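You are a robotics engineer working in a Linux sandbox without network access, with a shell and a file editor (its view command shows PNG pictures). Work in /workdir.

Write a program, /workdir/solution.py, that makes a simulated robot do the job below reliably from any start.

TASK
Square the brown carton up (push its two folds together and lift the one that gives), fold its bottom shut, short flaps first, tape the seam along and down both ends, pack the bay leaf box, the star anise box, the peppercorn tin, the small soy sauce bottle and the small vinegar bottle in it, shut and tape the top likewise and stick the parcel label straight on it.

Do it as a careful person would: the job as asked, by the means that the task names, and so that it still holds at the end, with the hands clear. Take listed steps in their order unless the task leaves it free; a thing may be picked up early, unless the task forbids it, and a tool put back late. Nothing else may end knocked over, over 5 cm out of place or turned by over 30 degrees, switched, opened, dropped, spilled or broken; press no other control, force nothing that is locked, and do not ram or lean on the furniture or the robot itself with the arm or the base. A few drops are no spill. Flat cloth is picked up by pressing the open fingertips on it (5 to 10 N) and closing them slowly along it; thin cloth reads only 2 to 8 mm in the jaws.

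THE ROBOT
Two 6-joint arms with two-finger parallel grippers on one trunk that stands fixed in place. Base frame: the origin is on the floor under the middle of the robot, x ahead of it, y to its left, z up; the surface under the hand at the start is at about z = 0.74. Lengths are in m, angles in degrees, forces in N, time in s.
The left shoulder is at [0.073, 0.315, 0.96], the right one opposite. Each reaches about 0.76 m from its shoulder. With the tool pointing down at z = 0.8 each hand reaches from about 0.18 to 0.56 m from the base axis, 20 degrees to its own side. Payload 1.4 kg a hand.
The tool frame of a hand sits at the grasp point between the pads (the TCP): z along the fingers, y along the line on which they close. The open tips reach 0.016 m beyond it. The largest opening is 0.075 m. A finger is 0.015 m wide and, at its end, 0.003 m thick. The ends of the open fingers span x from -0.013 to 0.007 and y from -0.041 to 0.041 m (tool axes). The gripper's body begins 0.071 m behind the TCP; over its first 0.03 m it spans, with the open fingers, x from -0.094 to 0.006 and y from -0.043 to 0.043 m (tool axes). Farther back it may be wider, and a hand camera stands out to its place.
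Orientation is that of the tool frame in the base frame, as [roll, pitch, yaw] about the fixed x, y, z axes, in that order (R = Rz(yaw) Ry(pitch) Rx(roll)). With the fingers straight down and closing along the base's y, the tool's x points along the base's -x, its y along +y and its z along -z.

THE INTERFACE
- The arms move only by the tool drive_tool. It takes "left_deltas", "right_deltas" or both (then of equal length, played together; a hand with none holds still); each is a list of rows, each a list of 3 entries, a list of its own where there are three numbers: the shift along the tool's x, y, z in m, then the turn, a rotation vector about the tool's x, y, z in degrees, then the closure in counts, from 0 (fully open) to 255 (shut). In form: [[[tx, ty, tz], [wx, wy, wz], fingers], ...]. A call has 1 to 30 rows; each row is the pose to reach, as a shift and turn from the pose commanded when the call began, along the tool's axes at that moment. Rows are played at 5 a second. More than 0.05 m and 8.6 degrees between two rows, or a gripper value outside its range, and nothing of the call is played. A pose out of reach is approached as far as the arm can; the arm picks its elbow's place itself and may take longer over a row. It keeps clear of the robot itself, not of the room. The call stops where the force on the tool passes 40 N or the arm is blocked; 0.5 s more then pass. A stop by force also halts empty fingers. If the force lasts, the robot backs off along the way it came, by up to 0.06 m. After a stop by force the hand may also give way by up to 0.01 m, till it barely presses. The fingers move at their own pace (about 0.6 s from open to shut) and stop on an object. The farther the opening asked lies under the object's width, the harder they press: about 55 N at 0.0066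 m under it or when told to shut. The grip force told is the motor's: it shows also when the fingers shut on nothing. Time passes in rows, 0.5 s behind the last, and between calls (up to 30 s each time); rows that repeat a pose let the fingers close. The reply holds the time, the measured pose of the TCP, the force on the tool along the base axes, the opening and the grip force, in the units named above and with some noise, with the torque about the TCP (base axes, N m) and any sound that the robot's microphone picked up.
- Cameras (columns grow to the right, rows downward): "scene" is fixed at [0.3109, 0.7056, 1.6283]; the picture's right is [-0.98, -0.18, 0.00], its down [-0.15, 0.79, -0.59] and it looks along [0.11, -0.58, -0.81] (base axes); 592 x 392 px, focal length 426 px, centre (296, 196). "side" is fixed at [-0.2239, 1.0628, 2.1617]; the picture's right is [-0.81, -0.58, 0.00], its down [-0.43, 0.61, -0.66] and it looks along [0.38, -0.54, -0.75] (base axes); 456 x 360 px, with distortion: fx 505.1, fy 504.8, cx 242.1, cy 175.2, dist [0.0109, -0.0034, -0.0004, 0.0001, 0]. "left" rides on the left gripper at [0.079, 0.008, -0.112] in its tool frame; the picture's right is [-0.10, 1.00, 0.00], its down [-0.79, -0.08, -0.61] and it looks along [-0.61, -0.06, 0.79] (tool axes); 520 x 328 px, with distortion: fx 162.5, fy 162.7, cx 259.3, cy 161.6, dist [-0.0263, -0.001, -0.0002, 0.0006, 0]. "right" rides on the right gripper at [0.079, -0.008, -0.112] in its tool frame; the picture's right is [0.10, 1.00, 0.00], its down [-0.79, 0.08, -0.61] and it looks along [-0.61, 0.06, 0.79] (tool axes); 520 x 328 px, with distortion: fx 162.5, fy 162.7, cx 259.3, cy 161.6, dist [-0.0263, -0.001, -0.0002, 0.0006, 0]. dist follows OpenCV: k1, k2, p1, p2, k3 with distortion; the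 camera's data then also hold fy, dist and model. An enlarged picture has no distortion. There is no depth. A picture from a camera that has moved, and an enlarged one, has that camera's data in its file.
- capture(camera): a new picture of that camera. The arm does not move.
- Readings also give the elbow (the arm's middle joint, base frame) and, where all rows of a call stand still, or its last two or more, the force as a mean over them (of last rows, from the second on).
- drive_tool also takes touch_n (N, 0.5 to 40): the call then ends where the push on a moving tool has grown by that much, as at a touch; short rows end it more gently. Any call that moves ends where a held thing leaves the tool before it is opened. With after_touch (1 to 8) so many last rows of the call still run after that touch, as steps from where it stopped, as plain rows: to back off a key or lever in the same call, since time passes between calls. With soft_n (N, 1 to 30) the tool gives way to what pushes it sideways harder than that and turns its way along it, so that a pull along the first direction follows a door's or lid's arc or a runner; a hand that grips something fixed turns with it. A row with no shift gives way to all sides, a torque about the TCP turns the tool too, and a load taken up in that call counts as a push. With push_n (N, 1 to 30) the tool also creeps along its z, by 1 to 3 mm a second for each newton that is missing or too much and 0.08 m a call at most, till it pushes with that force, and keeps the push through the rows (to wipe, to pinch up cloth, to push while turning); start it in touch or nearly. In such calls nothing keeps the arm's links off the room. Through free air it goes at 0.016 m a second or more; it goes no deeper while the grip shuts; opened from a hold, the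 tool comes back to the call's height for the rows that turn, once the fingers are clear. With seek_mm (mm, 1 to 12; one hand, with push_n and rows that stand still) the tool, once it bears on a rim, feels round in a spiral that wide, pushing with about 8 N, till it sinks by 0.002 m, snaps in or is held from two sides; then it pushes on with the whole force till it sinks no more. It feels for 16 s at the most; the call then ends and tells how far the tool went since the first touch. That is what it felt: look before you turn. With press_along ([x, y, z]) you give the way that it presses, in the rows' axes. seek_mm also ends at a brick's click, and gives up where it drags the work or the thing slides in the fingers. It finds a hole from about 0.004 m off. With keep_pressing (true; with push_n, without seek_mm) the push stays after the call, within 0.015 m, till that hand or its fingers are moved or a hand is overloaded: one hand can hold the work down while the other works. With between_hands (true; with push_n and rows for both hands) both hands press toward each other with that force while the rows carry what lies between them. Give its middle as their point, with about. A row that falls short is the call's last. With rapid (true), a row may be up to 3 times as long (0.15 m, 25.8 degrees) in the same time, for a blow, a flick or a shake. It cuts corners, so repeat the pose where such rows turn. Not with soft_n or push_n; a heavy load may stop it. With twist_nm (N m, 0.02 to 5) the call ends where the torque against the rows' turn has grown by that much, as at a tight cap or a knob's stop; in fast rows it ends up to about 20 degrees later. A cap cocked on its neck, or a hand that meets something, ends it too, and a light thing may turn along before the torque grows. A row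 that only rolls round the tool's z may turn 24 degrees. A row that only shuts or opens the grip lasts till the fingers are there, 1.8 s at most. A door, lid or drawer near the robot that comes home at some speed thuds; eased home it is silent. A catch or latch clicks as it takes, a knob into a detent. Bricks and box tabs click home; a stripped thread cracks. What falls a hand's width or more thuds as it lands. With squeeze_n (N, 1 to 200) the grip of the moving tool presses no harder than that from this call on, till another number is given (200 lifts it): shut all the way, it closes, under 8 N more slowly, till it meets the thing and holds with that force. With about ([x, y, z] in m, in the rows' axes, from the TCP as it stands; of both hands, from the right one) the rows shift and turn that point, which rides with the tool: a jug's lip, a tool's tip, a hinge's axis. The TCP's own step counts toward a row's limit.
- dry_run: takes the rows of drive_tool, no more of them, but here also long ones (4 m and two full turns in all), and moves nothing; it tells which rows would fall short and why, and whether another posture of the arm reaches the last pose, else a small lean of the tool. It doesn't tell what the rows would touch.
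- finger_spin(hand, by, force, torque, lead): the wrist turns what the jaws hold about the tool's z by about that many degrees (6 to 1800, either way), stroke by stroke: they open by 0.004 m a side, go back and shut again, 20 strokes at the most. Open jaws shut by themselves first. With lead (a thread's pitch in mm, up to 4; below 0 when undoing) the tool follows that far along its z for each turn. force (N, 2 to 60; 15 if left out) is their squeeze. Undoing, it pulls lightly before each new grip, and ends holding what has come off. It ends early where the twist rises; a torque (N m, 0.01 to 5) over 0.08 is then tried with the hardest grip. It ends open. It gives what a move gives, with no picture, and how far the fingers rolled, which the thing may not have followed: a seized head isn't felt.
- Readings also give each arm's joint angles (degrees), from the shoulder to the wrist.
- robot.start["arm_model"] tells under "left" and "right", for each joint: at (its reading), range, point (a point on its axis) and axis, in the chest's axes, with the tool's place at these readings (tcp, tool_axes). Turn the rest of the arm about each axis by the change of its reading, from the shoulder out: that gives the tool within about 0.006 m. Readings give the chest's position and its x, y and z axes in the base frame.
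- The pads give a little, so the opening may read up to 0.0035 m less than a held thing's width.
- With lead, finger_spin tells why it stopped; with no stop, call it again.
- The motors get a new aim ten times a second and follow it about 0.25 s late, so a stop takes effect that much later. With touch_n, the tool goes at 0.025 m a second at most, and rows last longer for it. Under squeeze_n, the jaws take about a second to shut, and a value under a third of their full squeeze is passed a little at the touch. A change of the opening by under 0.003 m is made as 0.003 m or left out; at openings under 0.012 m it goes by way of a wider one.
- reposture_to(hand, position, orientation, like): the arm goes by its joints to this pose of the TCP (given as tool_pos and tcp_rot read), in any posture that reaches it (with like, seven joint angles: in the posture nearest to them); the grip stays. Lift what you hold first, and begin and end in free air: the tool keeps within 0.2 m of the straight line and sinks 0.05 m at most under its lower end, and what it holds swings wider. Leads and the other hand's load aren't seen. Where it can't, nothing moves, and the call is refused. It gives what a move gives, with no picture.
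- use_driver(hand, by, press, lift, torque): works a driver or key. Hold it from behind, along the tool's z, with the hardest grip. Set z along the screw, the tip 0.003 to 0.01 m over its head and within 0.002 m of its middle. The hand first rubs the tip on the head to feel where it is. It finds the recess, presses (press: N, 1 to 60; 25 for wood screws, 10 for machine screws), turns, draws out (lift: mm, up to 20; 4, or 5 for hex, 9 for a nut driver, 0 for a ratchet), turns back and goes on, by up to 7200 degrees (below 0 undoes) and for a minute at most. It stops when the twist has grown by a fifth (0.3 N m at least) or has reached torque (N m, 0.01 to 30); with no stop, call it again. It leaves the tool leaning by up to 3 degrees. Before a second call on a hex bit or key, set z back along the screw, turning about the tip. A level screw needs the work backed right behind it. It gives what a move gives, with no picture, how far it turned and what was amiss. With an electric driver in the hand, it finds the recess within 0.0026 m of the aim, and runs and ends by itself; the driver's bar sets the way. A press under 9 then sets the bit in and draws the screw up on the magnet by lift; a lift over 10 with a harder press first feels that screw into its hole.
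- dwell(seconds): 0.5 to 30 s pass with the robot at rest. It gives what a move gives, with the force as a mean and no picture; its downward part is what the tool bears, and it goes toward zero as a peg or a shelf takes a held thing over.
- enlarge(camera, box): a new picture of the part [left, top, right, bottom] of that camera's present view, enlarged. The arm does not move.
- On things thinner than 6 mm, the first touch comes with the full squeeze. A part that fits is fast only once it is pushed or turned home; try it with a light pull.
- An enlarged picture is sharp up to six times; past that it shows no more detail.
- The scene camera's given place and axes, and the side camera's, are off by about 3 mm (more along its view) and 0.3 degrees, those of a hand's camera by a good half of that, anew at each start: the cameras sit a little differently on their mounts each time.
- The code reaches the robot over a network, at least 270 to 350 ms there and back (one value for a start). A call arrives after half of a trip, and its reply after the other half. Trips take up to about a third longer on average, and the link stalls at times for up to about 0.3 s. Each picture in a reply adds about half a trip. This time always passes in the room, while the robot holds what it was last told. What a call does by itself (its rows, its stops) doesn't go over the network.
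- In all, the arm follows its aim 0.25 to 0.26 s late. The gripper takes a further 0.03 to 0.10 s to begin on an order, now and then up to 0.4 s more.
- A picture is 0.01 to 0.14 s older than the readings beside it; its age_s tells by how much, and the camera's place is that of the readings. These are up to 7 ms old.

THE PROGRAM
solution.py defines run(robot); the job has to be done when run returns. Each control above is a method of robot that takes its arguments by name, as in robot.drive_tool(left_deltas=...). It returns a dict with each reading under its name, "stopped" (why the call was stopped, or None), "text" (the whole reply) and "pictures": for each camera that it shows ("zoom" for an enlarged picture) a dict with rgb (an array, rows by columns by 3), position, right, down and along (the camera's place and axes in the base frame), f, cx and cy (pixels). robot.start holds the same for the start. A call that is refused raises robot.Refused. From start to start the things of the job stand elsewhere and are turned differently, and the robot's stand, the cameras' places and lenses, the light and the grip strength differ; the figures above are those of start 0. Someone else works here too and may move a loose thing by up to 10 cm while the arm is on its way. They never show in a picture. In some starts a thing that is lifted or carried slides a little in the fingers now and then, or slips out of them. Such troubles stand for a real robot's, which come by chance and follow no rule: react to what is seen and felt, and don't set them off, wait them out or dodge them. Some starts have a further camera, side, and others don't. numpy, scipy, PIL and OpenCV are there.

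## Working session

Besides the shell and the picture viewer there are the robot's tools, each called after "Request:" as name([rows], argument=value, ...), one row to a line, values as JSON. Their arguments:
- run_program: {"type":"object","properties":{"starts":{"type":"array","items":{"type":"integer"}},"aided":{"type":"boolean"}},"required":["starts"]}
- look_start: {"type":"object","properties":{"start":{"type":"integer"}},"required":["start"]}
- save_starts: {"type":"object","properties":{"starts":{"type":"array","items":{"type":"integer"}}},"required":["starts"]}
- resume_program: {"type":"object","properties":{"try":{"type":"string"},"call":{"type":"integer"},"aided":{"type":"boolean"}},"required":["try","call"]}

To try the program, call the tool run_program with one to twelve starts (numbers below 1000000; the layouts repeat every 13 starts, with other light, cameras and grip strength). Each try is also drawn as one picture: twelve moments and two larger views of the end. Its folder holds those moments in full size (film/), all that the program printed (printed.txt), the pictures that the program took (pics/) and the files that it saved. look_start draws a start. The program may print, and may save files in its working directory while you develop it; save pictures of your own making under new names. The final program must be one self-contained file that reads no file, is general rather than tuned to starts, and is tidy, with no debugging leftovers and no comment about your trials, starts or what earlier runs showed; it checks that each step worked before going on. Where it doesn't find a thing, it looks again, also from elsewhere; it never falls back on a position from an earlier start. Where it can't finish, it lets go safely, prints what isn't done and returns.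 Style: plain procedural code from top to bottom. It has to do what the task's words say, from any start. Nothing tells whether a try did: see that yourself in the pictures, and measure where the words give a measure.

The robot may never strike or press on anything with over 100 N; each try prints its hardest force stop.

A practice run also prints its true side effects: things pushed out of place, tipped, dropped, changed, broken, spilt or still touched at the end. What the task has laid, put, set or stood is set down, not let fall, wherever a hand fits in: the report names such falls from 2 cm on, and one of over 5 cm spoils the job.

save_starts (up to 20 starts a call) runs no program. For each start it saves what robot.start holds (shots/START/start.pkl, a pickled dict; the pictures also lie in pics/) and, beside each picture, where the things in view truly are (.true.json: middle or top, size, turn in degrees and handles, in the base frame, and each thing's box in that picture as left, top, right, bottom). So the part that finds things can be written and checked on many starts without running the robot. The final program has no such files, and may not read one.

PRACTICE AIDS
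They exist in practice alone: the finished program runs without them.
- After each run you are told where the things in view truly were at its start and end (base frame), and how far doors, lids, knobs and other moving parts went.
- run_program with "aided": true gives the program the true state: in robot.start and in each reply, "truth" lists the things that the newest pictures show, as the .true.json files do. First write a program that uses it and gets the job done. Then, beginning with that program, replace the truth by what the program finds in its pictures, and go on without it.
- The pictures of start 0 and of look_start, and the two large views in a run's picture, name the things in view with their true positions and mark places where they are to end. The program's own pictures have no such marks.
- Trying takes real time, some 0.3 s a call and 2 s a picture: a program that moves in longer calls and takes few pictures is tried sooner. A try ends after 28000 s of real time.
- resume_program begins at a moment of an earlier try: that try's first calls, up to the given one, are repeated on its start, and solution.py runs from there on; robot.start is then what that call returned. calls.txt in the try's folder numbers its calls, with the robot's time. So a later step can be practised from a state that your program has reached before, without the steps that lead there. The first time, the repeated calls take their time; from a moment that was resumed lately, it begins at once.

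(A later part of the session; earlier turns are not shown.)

```bash
cd /workdir && wc -l src/*.py exp/common.py exp/f10.py
```

```text
   55 src/base.py
  191 src/body.py
   32 src/box.py
  102 src/dbg.py
   28 src/gun0.py
   36 src/kin.py
  112 src/move.py
  277 exp/common.py
   19 exp/f10.py
  852 total
```

```bash
cd /workdir && cat src/base.py src/kin.py src/move.py src/dbg.py
```

```text
import math
import time
import numpy as np
import cv2
from scipy.spatial.transform import Rotation as Rot
from scipy.optimize import least_squares
np.set_printoptions(precision=4, suppress=True, linewidth=200)

HANDS = ("left", "right")
UP = np.array([0.0, 0.0, 1.0])
S = {}


def unit(v):
    v = np.asarray(v, float)
    return v / np.linalg.norm(v)


def rot(axis, deg):
    return Rot.from_rotvec(unit(axis) * math.radians(deg)).as_matrix()


def pose(p, R=None):
    T = np.eye(4)
    T[:3, 3] = p
    if R is not None:
        T[:3, :3] = R
    return T


def inv(T):
    return pose(-T[:3, :3].T @ T[:3, 3], T[:3, :3].T)


def apply(T, p):
    return np.asarray(p, float) @ T[:3, :3].T + T[:3, 3]


def rotvec(R):
    return np.degrees(Rot.from_matrix(R).as_rotvec())


def aim(along, closing):
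    z = unit(along)
    y = unit(np.asarray(closing, float) - z * np.dot(closing, z))
    return np.column_stack([np.cross(y, z), y, z])


def blend(A, B, s):
    w = Rot.from_matrix(A[:3, :3].T @ B[:3, :3]).as_rotvec()
    return pose(A[:3, 3] + s * (B[:3, 3] - A[:3, 3]), A[:3, :3] @ Rot.from_rotvec(w * s).as_matrix())


def read_pose(reply, hand):
    return pose(reply[hand + "_tool_pos"], Rot.from_euler("xyz", reply[hand + "_tcp_rot"], degrees=True).as_matrix())


JOINTS = (0, 1, 3, 4, 5, 6)


def load_arms(start):
    chest = pose(start["chest position"], np.array(start["chest axes"], float).T)
    S["arm"] = {}
    for hand in HANDS:
        m = start["arm_model"][hand]
        tool = Rot.from_matrix(np.array(m["tool_axes"], float).T).as_matrix()
        S["arm"][hand] = dict(
            at=np.array([m["at"][j] for j in JOINTS], float),
            low=np.array([m["range"][j][0] for j in JOINTS], float),
            high=np.array([m["range"][j][1] for j in JOINTS], float),
            point=[apply(chest, m["point"][j]) for j in JOINTS],
            axis=[chest[:3, :3] @ unit(m["axis"][j]) for j in JOINTS],
            tool=chest @ pose(m["tcp"], tool))


def chain(hand, q):
    """Tool places, tool axes, joint points and joint axes for many sets of joint angles."""
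    arm = S["arm"][hand]
    R, t = np.tile(np.eye(3), (len(q), 1, 1)), np.zeros((len(q), 3))
    points, axes = [], []
    for a, p, d in zip(arm["axis"], arm["point"], np.radians(q - arm["at"]).T):
        points.append(R @ p + t)
        axes.append(R @ a)
        R = R @ Rot.from_rotvec(np.outer(d, a)).as_matrix()
        t = points[-1] - R @ p
    return R @ arm["tool"][:3, 3] + t, R @ arm["tool"][:3, :3], np.stack(points, 1), np.stack(axes, 1)


def forward(hand, q):
    P, R, points, axes = chain(hand, np.array([q], float))
    return pose(P[0], R[0]), points[0], axes[0]


OPEN, SHUT = 0, 255


def counts(width):
    return int(np.clip(round(255 * (1 - width / 0.075)), 0, 255))


def begin(robot):
    S["robot"] = robot
    S["reply"] = robot.start
    load_arms(robot.start)
    S["cmd"] = {h: read_pose(robot.start, h) for h in HANDS}
    S["grip"] = {h: OPEN for h in HANDS}


def here(hand):
    return read_pose(S["reply"], hand)


def joints(hand):
    return np.array(S["reply"][hand + "_joint angles"], float)[list(JOINTS)]


def width(hand):
    return S["reply"][hand + "_grip_width"]


def within_reach(hand, T):
    arm = S["arm"][hand]
    q = inverse(hand, T)[0]
    held = np.clip(q, np.maximum(arm["low"] + 1.5, [-999, -999, 19, -999, -999, -999]), arm["high"] - 1.5)
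    if np.array_equal(q, held):
        return T
    log("!! clipped", hand, q.round())
    return forward(hand, held)[0]


def line(A, B, step=0.03, turn=7.0):
    n = max(1, math.ceil(np.linalg.norm(B[:3, 3] - A[:3, 3]) / step), math.ceil(np.linalg.norm(rotvec(A[:3, :3].T @ B[:3, :3])) / turn))
    return [blend(A, B, (i + 1) / n) for i in range(n)]


def play(paths, grips=None, **options):
    """Plays lists of commanded poses, one list a hand; returns why it stopped, or None."""
    n = max(len(p) for p in paths.values())
    S["grip"].update(grips or {})
    paths = {hand: [within_reach(hand, T) for T in path] for hand, path in paths.items()}
    fine = {hand: [] for hand in paths}
    for i in range(n):
        legs = {hand: ((fine[hand] or [S["cmd"][hand]])[-1], path[min(i, len(path) - 1)]) for hand, path in paths.items()}
        k = max(len(line(A, B, 0.045, 8.0)) for A, B in legs.values())
        for hand, (A, B) in legs.items():
            fine[hand] += [blend(A, B, (j + 1) / k) for j in range(k)]
    paths, n = fine, len(fine[hand])
    for first in range(0, n, 30):
        rows, ends = {}, {}
        for hand, path in paths.items():
            back = inv(S["cmd"][hand])
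            part = [path[min(i, len(path) - 1)] for i in range(first, min(n, first + 30))]
            rows[hand + "_deltas"] = [[(back @ T)[:3, 3].tolist(), rotvec((back @ T)[:3, :3]).tolist(), S["grip"][hand]] for T in part]
            ends[hand] = part[-1]
        S["reply"] = S["robot"].drive_tool(**rows, **options)
        S["cmd"].update(ends)
        save_state()
        short = [hand for hand in paths if hand + " hand out of reach" in S["reply"]["text"]]
        if S["reply"]["stopped"] or short:
            for hand in short or paths:
                S["cmd"][hand] = here(hand)
            log("!! stopped", S["reply"]["stopped"], [l for l in S["reply"]["text"].split("\n") if "out of reach" in l])
            return S["reply"]["stopped"] or "out of reach"
    return None


def route(hand, goals, step=0.03, turn=7.0):
    path, last = [], S["cmd"][hand]
    for T in goals:
        path += line(last, T, step, turn)
        last = T
    return path


def go(hand, *goals, step=0.03, turn=7.0, grip=None, **options):
    return play({hand: route(hand, goals, step, turn)}, None if grip is None else {hand: grip}, **options)


def settle(hand, T, tries=2, near=0.0015):
    for _ in range(tries):
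        M = here(hand)
        if np.linalg.norm(T[:3, 3] - M[:3, 3]) < near:
            break
        C = S["cmd"][hand]
        go(hand, pose(C[:3, 3] + T[:3, 3] - M[:3, 3], T[:3, :3] @ M[:3, :3].T @ C[:3, :3]))


def fingers(hand, grip, **options):
    play({hand: [S["cmd"][hand]] * 2}, {hand: grip}, **options)


def moved(T, d):
    return pose(T[:3, 3] + np.asarray(d, float), T[:3, :3])


def leaning(heading, tilt, roll=0.0):
    """Tool axes for fingers that lean from straight down toward a heading; roll 0 closes them crosswise."""
    return rot(UP, heading) @ rot([0, 1, 0], -tilt) @ np.diag([-1.0, 1, -1]) @ rot(UP, roll)


def heading(hand, p):
    d = np.asarray(p, float) - S["arm"][hand]["point"][0]
    return math.degrees(math.atan2(d[1], d[0]))


LOG = open("log.txt", "w")
SHOTS = []


def log(*a):
    print(*a, file=LOG, flush=True)


def state(tag, *hands):
    r = S["reply"]
    s = f"[{tag}] t={r['time_s']} stop={r['stopped']}"
    for h in hands:
        M, C = here(h), S["cmd"][h]
        s += f"\n   {h} p={M[:3,3]} lag={(M[:3,3]-C[:3,3])*1000} rlag={np.round(rotvec(M[:3,:3]@C[:3,:3].T),1)} F={r[h+'_contact_force']} T={r[h+'_wrist_torque']} w={r[h+'_grip_width']} q={joints(h)}"
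    log(s)


def cam_project(c, p):
    d = np.asarray(p, float) - c["position"]
    return np.array([c["cx"] + c["f"] * (d @ c["right"]) / (d @ c["along"]), c["cy"] + c["f"] * (d @ c["down"]) / (d @ c["along"])]), d @ c["along"]


def note_truth(r):
    for t in r.get("truth") or []:
        S.setdefault("truth", {})[t["name"]] = t
    S["fresh"] = {t["name"]: t for t in r.get("truth") or []}


def shot(tag, cam="scene", p=None, radius=0.2, box=None):
    robot = S["robot"]
    if p is not None:
        c = S["fixed"][cam]
        uv, z = cam_project(c, p)
        h, w = c["shape"]
        ry = min(c["f"] * radius / z, h / 2 - 1)
        rx = min(ry * w / h, w / 2 - 1)
        uv = np.clip(uv, [rx, ry], [w - rx, h - ry])
        box = [uv[0] - rx, uv[1] - ry, uv[0] + rx, uv[1] + ry]
    if box is None:
        r = robot.capture(camera=cam)
        pic = r["pictures"][cam]
    else:
        r = robot.enlarge(camera=cam, box=[int(round(b)) for b in box])
        pic = r["pictures"]["zoom"]
    note_truth(r)
    im = cv2.resize(np.ascontiguousarray(pic["rgb"][..., ::-1]), (592, 392))
    cv2.putText(im, tag, (4, 16), cv2.FONT_HERSHEY_SIMPLEX, 0.55, (0, 255, 255), 2)
    SHOTS.append(im)
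    for k in range(0, len(SHOTS), 9):
        ims = SHOTS[k:k + 9]
        n = 3 if len(ims) > 4 else 2
        ims = ims + [np.zeros_like(im)] * (-len(ims) % n)
        cv2.imwrite(f"m{k//9}.jpg", np.vstack([np.hstack(ims[i:i + n]) for i in range(0, len(ims), n)]), [1, 90])
    return pic


def tr(*keys):
    out = []
    for n, t in S["fresh"].items():
        if any(k in n for k in keys) and "inside" not in n:
            if "now" in t:
                out.append(f"{n.replace('brown carton ','')}={t['now']}")
            else:
                out.append(f"{n} c={t['centre']} yaw={t['yaw']} tilt={t['tilt']} z={t.get('foot_top_z')} {t.get('handles','')}")
    log("   truth:", "; ".join(out))


def dbg_begin(robot, fixed=None):
    import pickle
    S["fixed"] = {}
    for cam in ("scene", "side"):
        pic = (robot.start.get("pictures") or {}).get(cam)
        if pic is None:
            try:
                r = robot.capture(camera=cam)
                pic = r["pictures"][cam]
                note_truth(r)
            except Exception as e:
                continue
        S["fixed"][cam] = dict(pic, shape=pic["rgb"].shape[:2])
    note_truth(robot.start)


def save_state():
    import pickle, copy
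    S["history"] = S.get("history", {})
    S["history"][S["reply"]["time_s"]] = copy.deepcopy({k: v for k, v in S.items() if k not in ("robot", "reply", "history", "fixed", "fresh")})
    pickle.dump((S["history"], S.get("fixed")), open("state.pkl", "wb"))


def resume(robot, name):
    import pickle
    hist, fixed = pickle.load(open(f"/workdir/runs/{name}/state.pkl", "rb"))
    S["robot"] = robot
    S["reply"] = robot.start if "left_tool_pos" in robot.start else robot.dwell(seconds=0.5)
    t = max(k for k in hist if k <= S["reply"]["time_s"] + 0.05)
    S.update(hist[t])
    S["fixed"] = fixed
    S["fresh"] = {}
    log("resumed at", S["reply"]["time_s"], "state of", t)
```

```bash
cd /workdir && cat src/body.py src/box.py src/gun0.py
```

```text
TIP = np.array([-0.003, 0.0, 0.016])
WRIST = np.array([-0.044, 0.0, -0.1663])
UPPER, FORE, KNEE, NECK = 0.264, 0.245, 0.06, 0.0741


def postures(hand, P, R):
    """Joint angles, distances from the joints' ends and the places of the joints, for many tool poses at once."""
    arm = S["arm"][hand]
    side = 1 if hand == "left" else -1
    foot, level = arm["point"][0], arm["point"][1][2]
    W = P + R @ WRIST
    h = np.arctan2(W[:, 1] - foot[1], W[:, 0] - foot[0])
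    out = np.column_stack([np.cos(h), np.sin(h), 0 * h])
    across = np.column_stack([-np.sin(h), np.cos(h), 0 * h])
    along = R[:, :, 2]
    yaw = np.arcsin(np.clip((along * across).sum(1), -1, 1))
    pitch = np.arctan2(-along[:, 2], (along * out).sum(1))
    neck = out * np.cos(pitch)[:, None] - UP * np.sin(pitch)[:, None]
    top = np.cross(neck, across)
    roll = np.arctan2((R[:, :, 1] * top).sum(1), -(R[:, :, 0] * top).sum(1))
    shoulder = np.array([foot[0], foot[1], level]) + 0.02 * out
    joint4 = W - NECK * neck
    r, z = ((joint4 - shoulder) * out).sum(1), joint4[:, 2] - level
    span, fore = np.hypot(r, z), math.hypot(FORE, KNEE)
    bend = np.arccos(np.clip((span ** 2 - UPPER ** 2 - fore ** 2) / (2 * UPPER * fore), -1, 1))
    lean = np.arctan2(r, z) - np.arctan2(fore * np.sin(bend), UPPER + fore * np.cos(bend))
    third = bend + math.atan2(KNEE, FORE)
    q = np.degrees(np.column_stack([-side * h, lean, third, pitch - lean - third + math.pi / 2, math.pi / 2 + side * yaw, -side * roll]))
    room = np.minimum(np.minimum(q - arm["low"], arm["high"] - q).min(1), q[:, 2] - 30)
    elbow = shoulder + UPPER * (out * np.sin(lean)[:, None] + UP * np.cos(lean)[:, None])
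    knee = elbow + KNEE * (out * np.sin(lean + third - math.pi / 2)[:, None] + UP * np.cos(lean + third - math.pi / 2)[:, None])
    return q, room, dict(shoulder=shoulder, elbow=elbow, knee=knee, joint4=joint4, wrist=W, top=top, across=across)


def inverse(hand, T, q=None):
    q, room, _ = postures(hand, T[None, :3, 3], T[None, :3, :3])
    return q[0], float(room[0])


def beads(a, b, radius, radius_b=None, n=None):
    n = n or max(2, math.ceil(np.linalg.norm(np.subtract(b, a)) / max(radius, 0.012)) + 1)
    return np.column_stack([np.linspace(a, b, n), np.linspace(radius, radius_b or radius, n)])


def hand_balls(opening):
    """Balls (x, y, z, radius) that fill the gripper and its camera, in the tool frame."""
    parts = []
    for side in (-1, 1):
        y = side * opening / 2
        parts.append(beads([0.003, y + side * 0.002, 0.014], [-0.005, y + side * 0.013, -0.062], 0.002, 0.012, 7))
        parts.append(beads([-0.009, y + side * 0.002, 0.014], [-0.076, y + side * 0.013, -0.062], 0.002, 0.012, 8))
        parts.append(beads([-0.016, y + side * 0.007, -0.02], [-0.04, y + side * 0.013, -0.062], 0.007, 0.012, 3))
    for x in (-0.008, -0.044, -0.080):
        parts.append(beads([x, -0.031, -0.086], [x, 0.031, -0.086], 0.016, n=4))
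    parts.append(beads([-0.044, 0, -0.115], [-0.044, 0, -0.17], 0.033))
    parts.append(beads([0.0, 0, -0.125], [0.06, 0, -0.12], 0.008, n=5))
    parts.append([[0.085, 0, -0.119, 0.021]])
    return np.vstack(parts)


def arm_balls(at):
    """Balls that fill the arm's links, for the joint places of many postures."""
    middles = [at["wrist"] + 0.045 * at["top"], at["wrist"] + 0.065 * at["top"], at["joint4"] + 0.012 * at["across"], at["joint4"] - 0.012 * at["across"],
               (at["joint4"] + at["wrist"]) / 2 + 0.02 * at["top"], at["elbow"]]
    radii = [0.036, 0.036, 0.04, 0.04, 0.033, 0.055]
    for s in np.linspace(0.15, 1, 6):
        middles.append(at["joint4"] + s * (at["knee"] - at["joint4"]))
        radii.append(0.037)
    return np.stack(middles, 1), np.array(radii)


def block(T, low, high):
    """A box between two corners of frame T, as (the inverse of its middle's pose, half sizes)."""
    low, high = np.asarray(low, float), np.asarray(high, float)
    return inv(T @ pose((low + high) / 2)), np.abs(high - low) / 2


def gaps(middles, blocks):
    """Distances from points to the nearest block."""
    flat = middles.reshape(-1, 3).astype(np.float32)
    least = np.full(len(flat), 1.0, np.float32)
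    for back, half in blocks:
        d = np.abs(flat @ back[:3, :3].T.astype(np.float32) + back[:3, 3].astype(np.float32)) - half.astype(np.float32)
        inside = np.minimum(np.maximum(np.maximum(d[:, 0], d[:, 1]), d[:, 2]), 0)
        d = np.maximum(d, 0)
        least = np.minimum(least, np.sqrt(np.einsum("ij,ij->i", d, d)) + inside)
    return least.reshape(middles.shape[:-1])


def outline(hand, T):
    """A few big balls round a hand and its forearm, for the other hand to keep off."""
    own = np.array([[-0.006, 0, -0.002, 0.018], [-0.02, 0, -0.035, 0.032], [-0.044, 0, -0.08, 0.06], [-0.044, 0, -0.14, 0.038], [0.03, 0, -0.122, 0.02], [0.085, 0, -0.119, 0.022]])
    middles, radii = arm_balls(postures(hand, T[None, :3, 3], T[None, :3, :3])[2])
    return np.vstack([np.column_stack([apply(T, own[:, :3]), own[:, 3]]), np.column_stack([middles[0], radii])])


SHELF = block(np.eye(4), [-0.15, -0.45, 0.86], [0.15, 0.45, 0.9])
POLE = block(np.eye(4), [-0.06, -0.05, 0.9], [0.06, 0.05, 1.8])


def ease(hand, P, R, blocks, balls=None, opening=0.0, load=None, spare=0.02, touch=0.022):
    """For many tool poses, how freely the arm takes them: 1 with room to spare, 0 at a joint's end or a touch."""
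    q, room, at = postures(hand, P, R)
    score = np.minimum(np.minimum(room / 14, 0.55 + room / 90), 1)
    fit = np.flatnonzero(score > -0.5)
    if len(fit):
        own = hand_balls(opening)
        reach = np.hypot(own[:, 0] - TIP[0], own[:, 2] - TIP[2])
        slack = np.clip(touch - 0.25 * reach, 0, 1)
        if load is not None:
            own, slack = np.vstack([own, load[:, :4]]), np.r_[slack, load[:, 4]]
        links, radii = arm_balls({k: v[fit] for k, v in at.items()})
        middles = np.concatenate([P[fit, None] + own[:, :3] @ R[fit].transpose(0, 2, 1), links], 1)
        radii, slack = np.r_[own[:, 3], radii], np.r_[slack, 0 * radii]
        clear = (gaps(middles, list(blocks) + [SHELF, POLE]) - radii + slack).min(1)
        for ball in balls if balls is not None else []:
            clear = np.minimum(clear, (np.linalg.norm(middles - ball[:3], axis=2) - radii).min(1) - ball[3] - 0.005)
        score[fit] = np.minimum(score[fit], clear / spare)
    return score


def attitudes(ahead):
    """Tool axes spread evenly over what a wrist can do when its arm points along a heading."""
    ways = [(0, 0)] + [(h, tilt) for tilt in range(12, 97, 12) for h in np.linspace(-180, 180, round(30 * math.sin(math.radians(tilt))), endpoint=False)
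                       if tilt * -math.cos(math.radians(h)) < 25]
    return np.array([rot(UP, ahead + h) @ rot([0, 1, 0], -tilt) @ rot(UP, -h) @ np.diag([-1.0, 1, -1]) @ rot(UP, roll) for h, tilt in ways for roll in range(-120, 121, 15)])


def plan(hand, stops, wish=None, stiff=1.0, opening=0.0, point=TIP, allow=None, spare=0.02):
    """Tool poses that take the fingertips through stops (place, blocks, balls) with the most room and little turning."""
    R = attitudes(heading(hand, np.mean([stop[0] for stop in stops], 0)))
    R = R[allow(R)] if allow else R
    tips = np.einsum("nij,nj->ni", R, np.broadcast_to(point(R) if callable(point) else point, (len(R), 3)))
    flat = R.reshape(len(R), 9).astype(np.float32)
    turn = np.degrees(np.arccos(np.clip((flat @ flat.T - 1) / 2, -1, 1)))
    step = stiff * ((turn / 60) ** 2 + turn / 150) + 50 * (turn > 32)
    total, came, scores = None, [], []
    for i, (place, blocks, balls) in enumerate(stops):
        score = ease(hand, place - tips, R, blocks, balls, opening, spare=spare)
        cost = 4 * (1 - score) ** 2 + 20 * (score < 0) + (wish(i, R) if wish else 0)
        if total is not None:
            through = total[:, None] + step
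            came.append(through.argmin(0))
            cost = cost + through.min(0)
        total = cost
        scores.append(score)
    picks = [int(total.argmin())]
    for back in came[::-1]:
        picks.insert(0, int(back[picks[0]]))
    return [pose(stop[0] - tips[k], R[k]) for stop, k in zip(stops, picks)], min(score[k] for score, k in zip(scores, picks))


def passage(hand, A, B, blocks, balls=None, opening=0.0, load=None):
    """Tool poses from A to B along a curve of joint angles that keeps clear of everything, and the least room on the way."""
    qa, qb = inverse(hand, A)[0], inverse(hand, B)[0]

    def curves(bends, n):
        s = np.linspace(0, 1, n)[None, :, None]
        return qa + s * (qb - qa) + sum(np.sin((k + 1) * math.pi * s) * bends[:, None, k] for k in range(3))

    def judge(bends, n=22):
        q = curves(bends, n)
        P, R, _, _ = chain(hand, q.reshape(-1, 6))
        score = ease(hand, P, R, blocks, balls, opening, load, 0.04, 0.0).reshape(len(bends), n)
        P = P.reshape(len(bends), n, 3)
        want = np.minimum(1, np.minimum(*[np.maximum(score[:, [i]], 0) + np.linalg.norm(P - P[:, [i]], axis=2) / 0.07 for i in (0, -1)]))
        lack = np.maximum(want - score, 0)
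        steps = np.linalg.norm(np.diff(P, axis=1), axis=2) + np.linalg.norm(np.diff(q, axis=1), axis=2) / 500
        return 3 * (lack ** 2).sum(1) + 3 * lack.max(1) + n * (steps ** 2).sum(1), lack.max(1), score[:, 1:-1].min(1)

    dice = np.random.default_rng(0)
    best = np.zeros((3, 6))
    spread = np.outer([1, 0.4, 0.15], [14, 18, 22, 25, 20, 20])
    cost, lack, room = (v[0] for v in judge(best[None]))
    for turn in range(9):
        if lack < 0.05 * (turn + 1):
            break
        bends = best + spread * dice.normal(size=(48, 3, 6)) * dice.uniform(0.2, 1.3, (48, 1, 1))
        costs, lacks, rooms = judge(bends)
        k = costs.argmin()
        if costs[k] < cost:
            best, cost, lack, room = bends[k], costs[k], lacks[k], rooms[k]
        spread = spread * 0.75
    P, R, _, _ = chain(hand, curves(best[None], 200)[0])
    way = np.r_[0, np.cumsum(np.maximum(np.linalg.norm(np.diff(P, axis=0), axis=1) / 0.035, Rot.from_matrix(R[1:] @ R[:-1].transpose(0, 2, 1)).magnitude() / 0.125))]
    n = math.ceil(way[-1]) + 2
    s = np.linspace(0, 1, n + 1)[1:-1]
    picks = np.searchsorted(way, way[-1] * (s - 0.06 * np.sin(2 * math.pi * s)))
    return [pose(P[k], R[k]) for k in picks] + [B], float(room)


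TABLE = 0.74
HALF = np.array([0.075, 0.11, 0.0505])
CARD, FLAP, SHORT_FLAP = 0.0035, 0.076, 0.0735
FLAPS = {"left": (0, 1), "right": (0, -1), "far": (1, 0), "near": (-1, 0)}


def flap_frame(B, name, angle, end=1):
    """Frame on a flap's hinge: x along it, y outward from the flap's face, z toward its free edge."""
    a, b = FLAPS[name]
    out = np.array([a, b, 0.0])
    up = end * UP
    c, s = math.cos(math.radians(angle)), math.sin(math.radians(angle))
    z, y = c * up - s * out, c * out + s * up
    return B @ pose(out * HALF + up * (HALF[2] - (CARD if b else 0)), np.column_stack([np.cross(y, z), y, z]))


def carton_blocks(B, upper, lower):
    """The walls and flaps of the squared carton, the flaps at angles (short, long) or one angle each."""
    blocks = []
    for name, (a, b) in FLAPS.items():
        wide = HALF[0] if b else HALF[1]
        blocks.append(block(flap_frame(B, name, 0), [-wide, 0, -2 * HALF[2] + (2 * CARD if b else 0)], [wide, CARD, 0]))
        for end, angles in ((1, upper), (-1, lower)):
            angle = angles[name] if isinstance(angles, dict) else angles[0 if b else 1]
            blocks.append(block(flap_frame(B, name, angle, end), [-wide + 0.003, 0, 0], [wide - 0.003, CARD, SHORT_FLAP if b else FLAP]))
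    return blocks


def on_flap(B, name, angle, along=0.0, radius=0.055, off=0.003):
    return apply(flap_frame(B, name, angle), [along, CARD + off, radius])


STIFF = np.array([80.0, 80, 80, 10, 10, 10])
GRASP = pose([-0.062, -0.017, -0.003], leaning(0, 42))
ROLLER = np.array([0.1415, -0.0505, 0])
def gun_frame(t):
    return pose(t['centre'], rot(UP, t['yaw']))
def gun_at(roller, head, alpha):
    R = rot(UP, head) @ rot([0,1,0], alpha) @ rot([1,0,0], 90)
    return pose(np.asarray(roller) - R @ ROLLER, R)
def loaded(hand, T, forces):
    q, m = inverse(hand, T, joints(hand))
    F, p, a = forward(hand, q)
    tau = sum(np.cross(a, np.asarray(at) - p) @ np.asarray(f, float) for at, f in forces)
    qc = q - np.degrees(tau / STIFF)
    arm = S['arm'][hand]
    m = min(m, (qc - arm['low']).min(), (arm['high'] - qc).min())
    if m < 1: log('!! margin', m, q, qc)
    return forward(hand, qc)[0]
def gun_cmd(G, push=(0,0,0)):
    return loaded('right', G @ GRASP, [(apply(G,[0.02,0,-0.003]), [0,0,-4.0]), (apply(G,ROLLER), -np.asarray(push,float))])
def gun_now():
    return here('right') @ inv(GRASP)
def gstate(tag):
    G = gun_now(); r=S['reply']
    log(f"[{tag}] t={r['time_s']} stop={r['stopped']} roller={apply(G,ROLLER)} nose={G[:3,0]} n={G[:3,2]} F={r['right_contact_force']} w={r['right_grip_width']}", [l for l in r['text'].split('\n') if not l.startswith(('left','right_','right joints','chest','time'))])
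def resume_cmd(hand, T):
    S['cmd'][hand] = T
```

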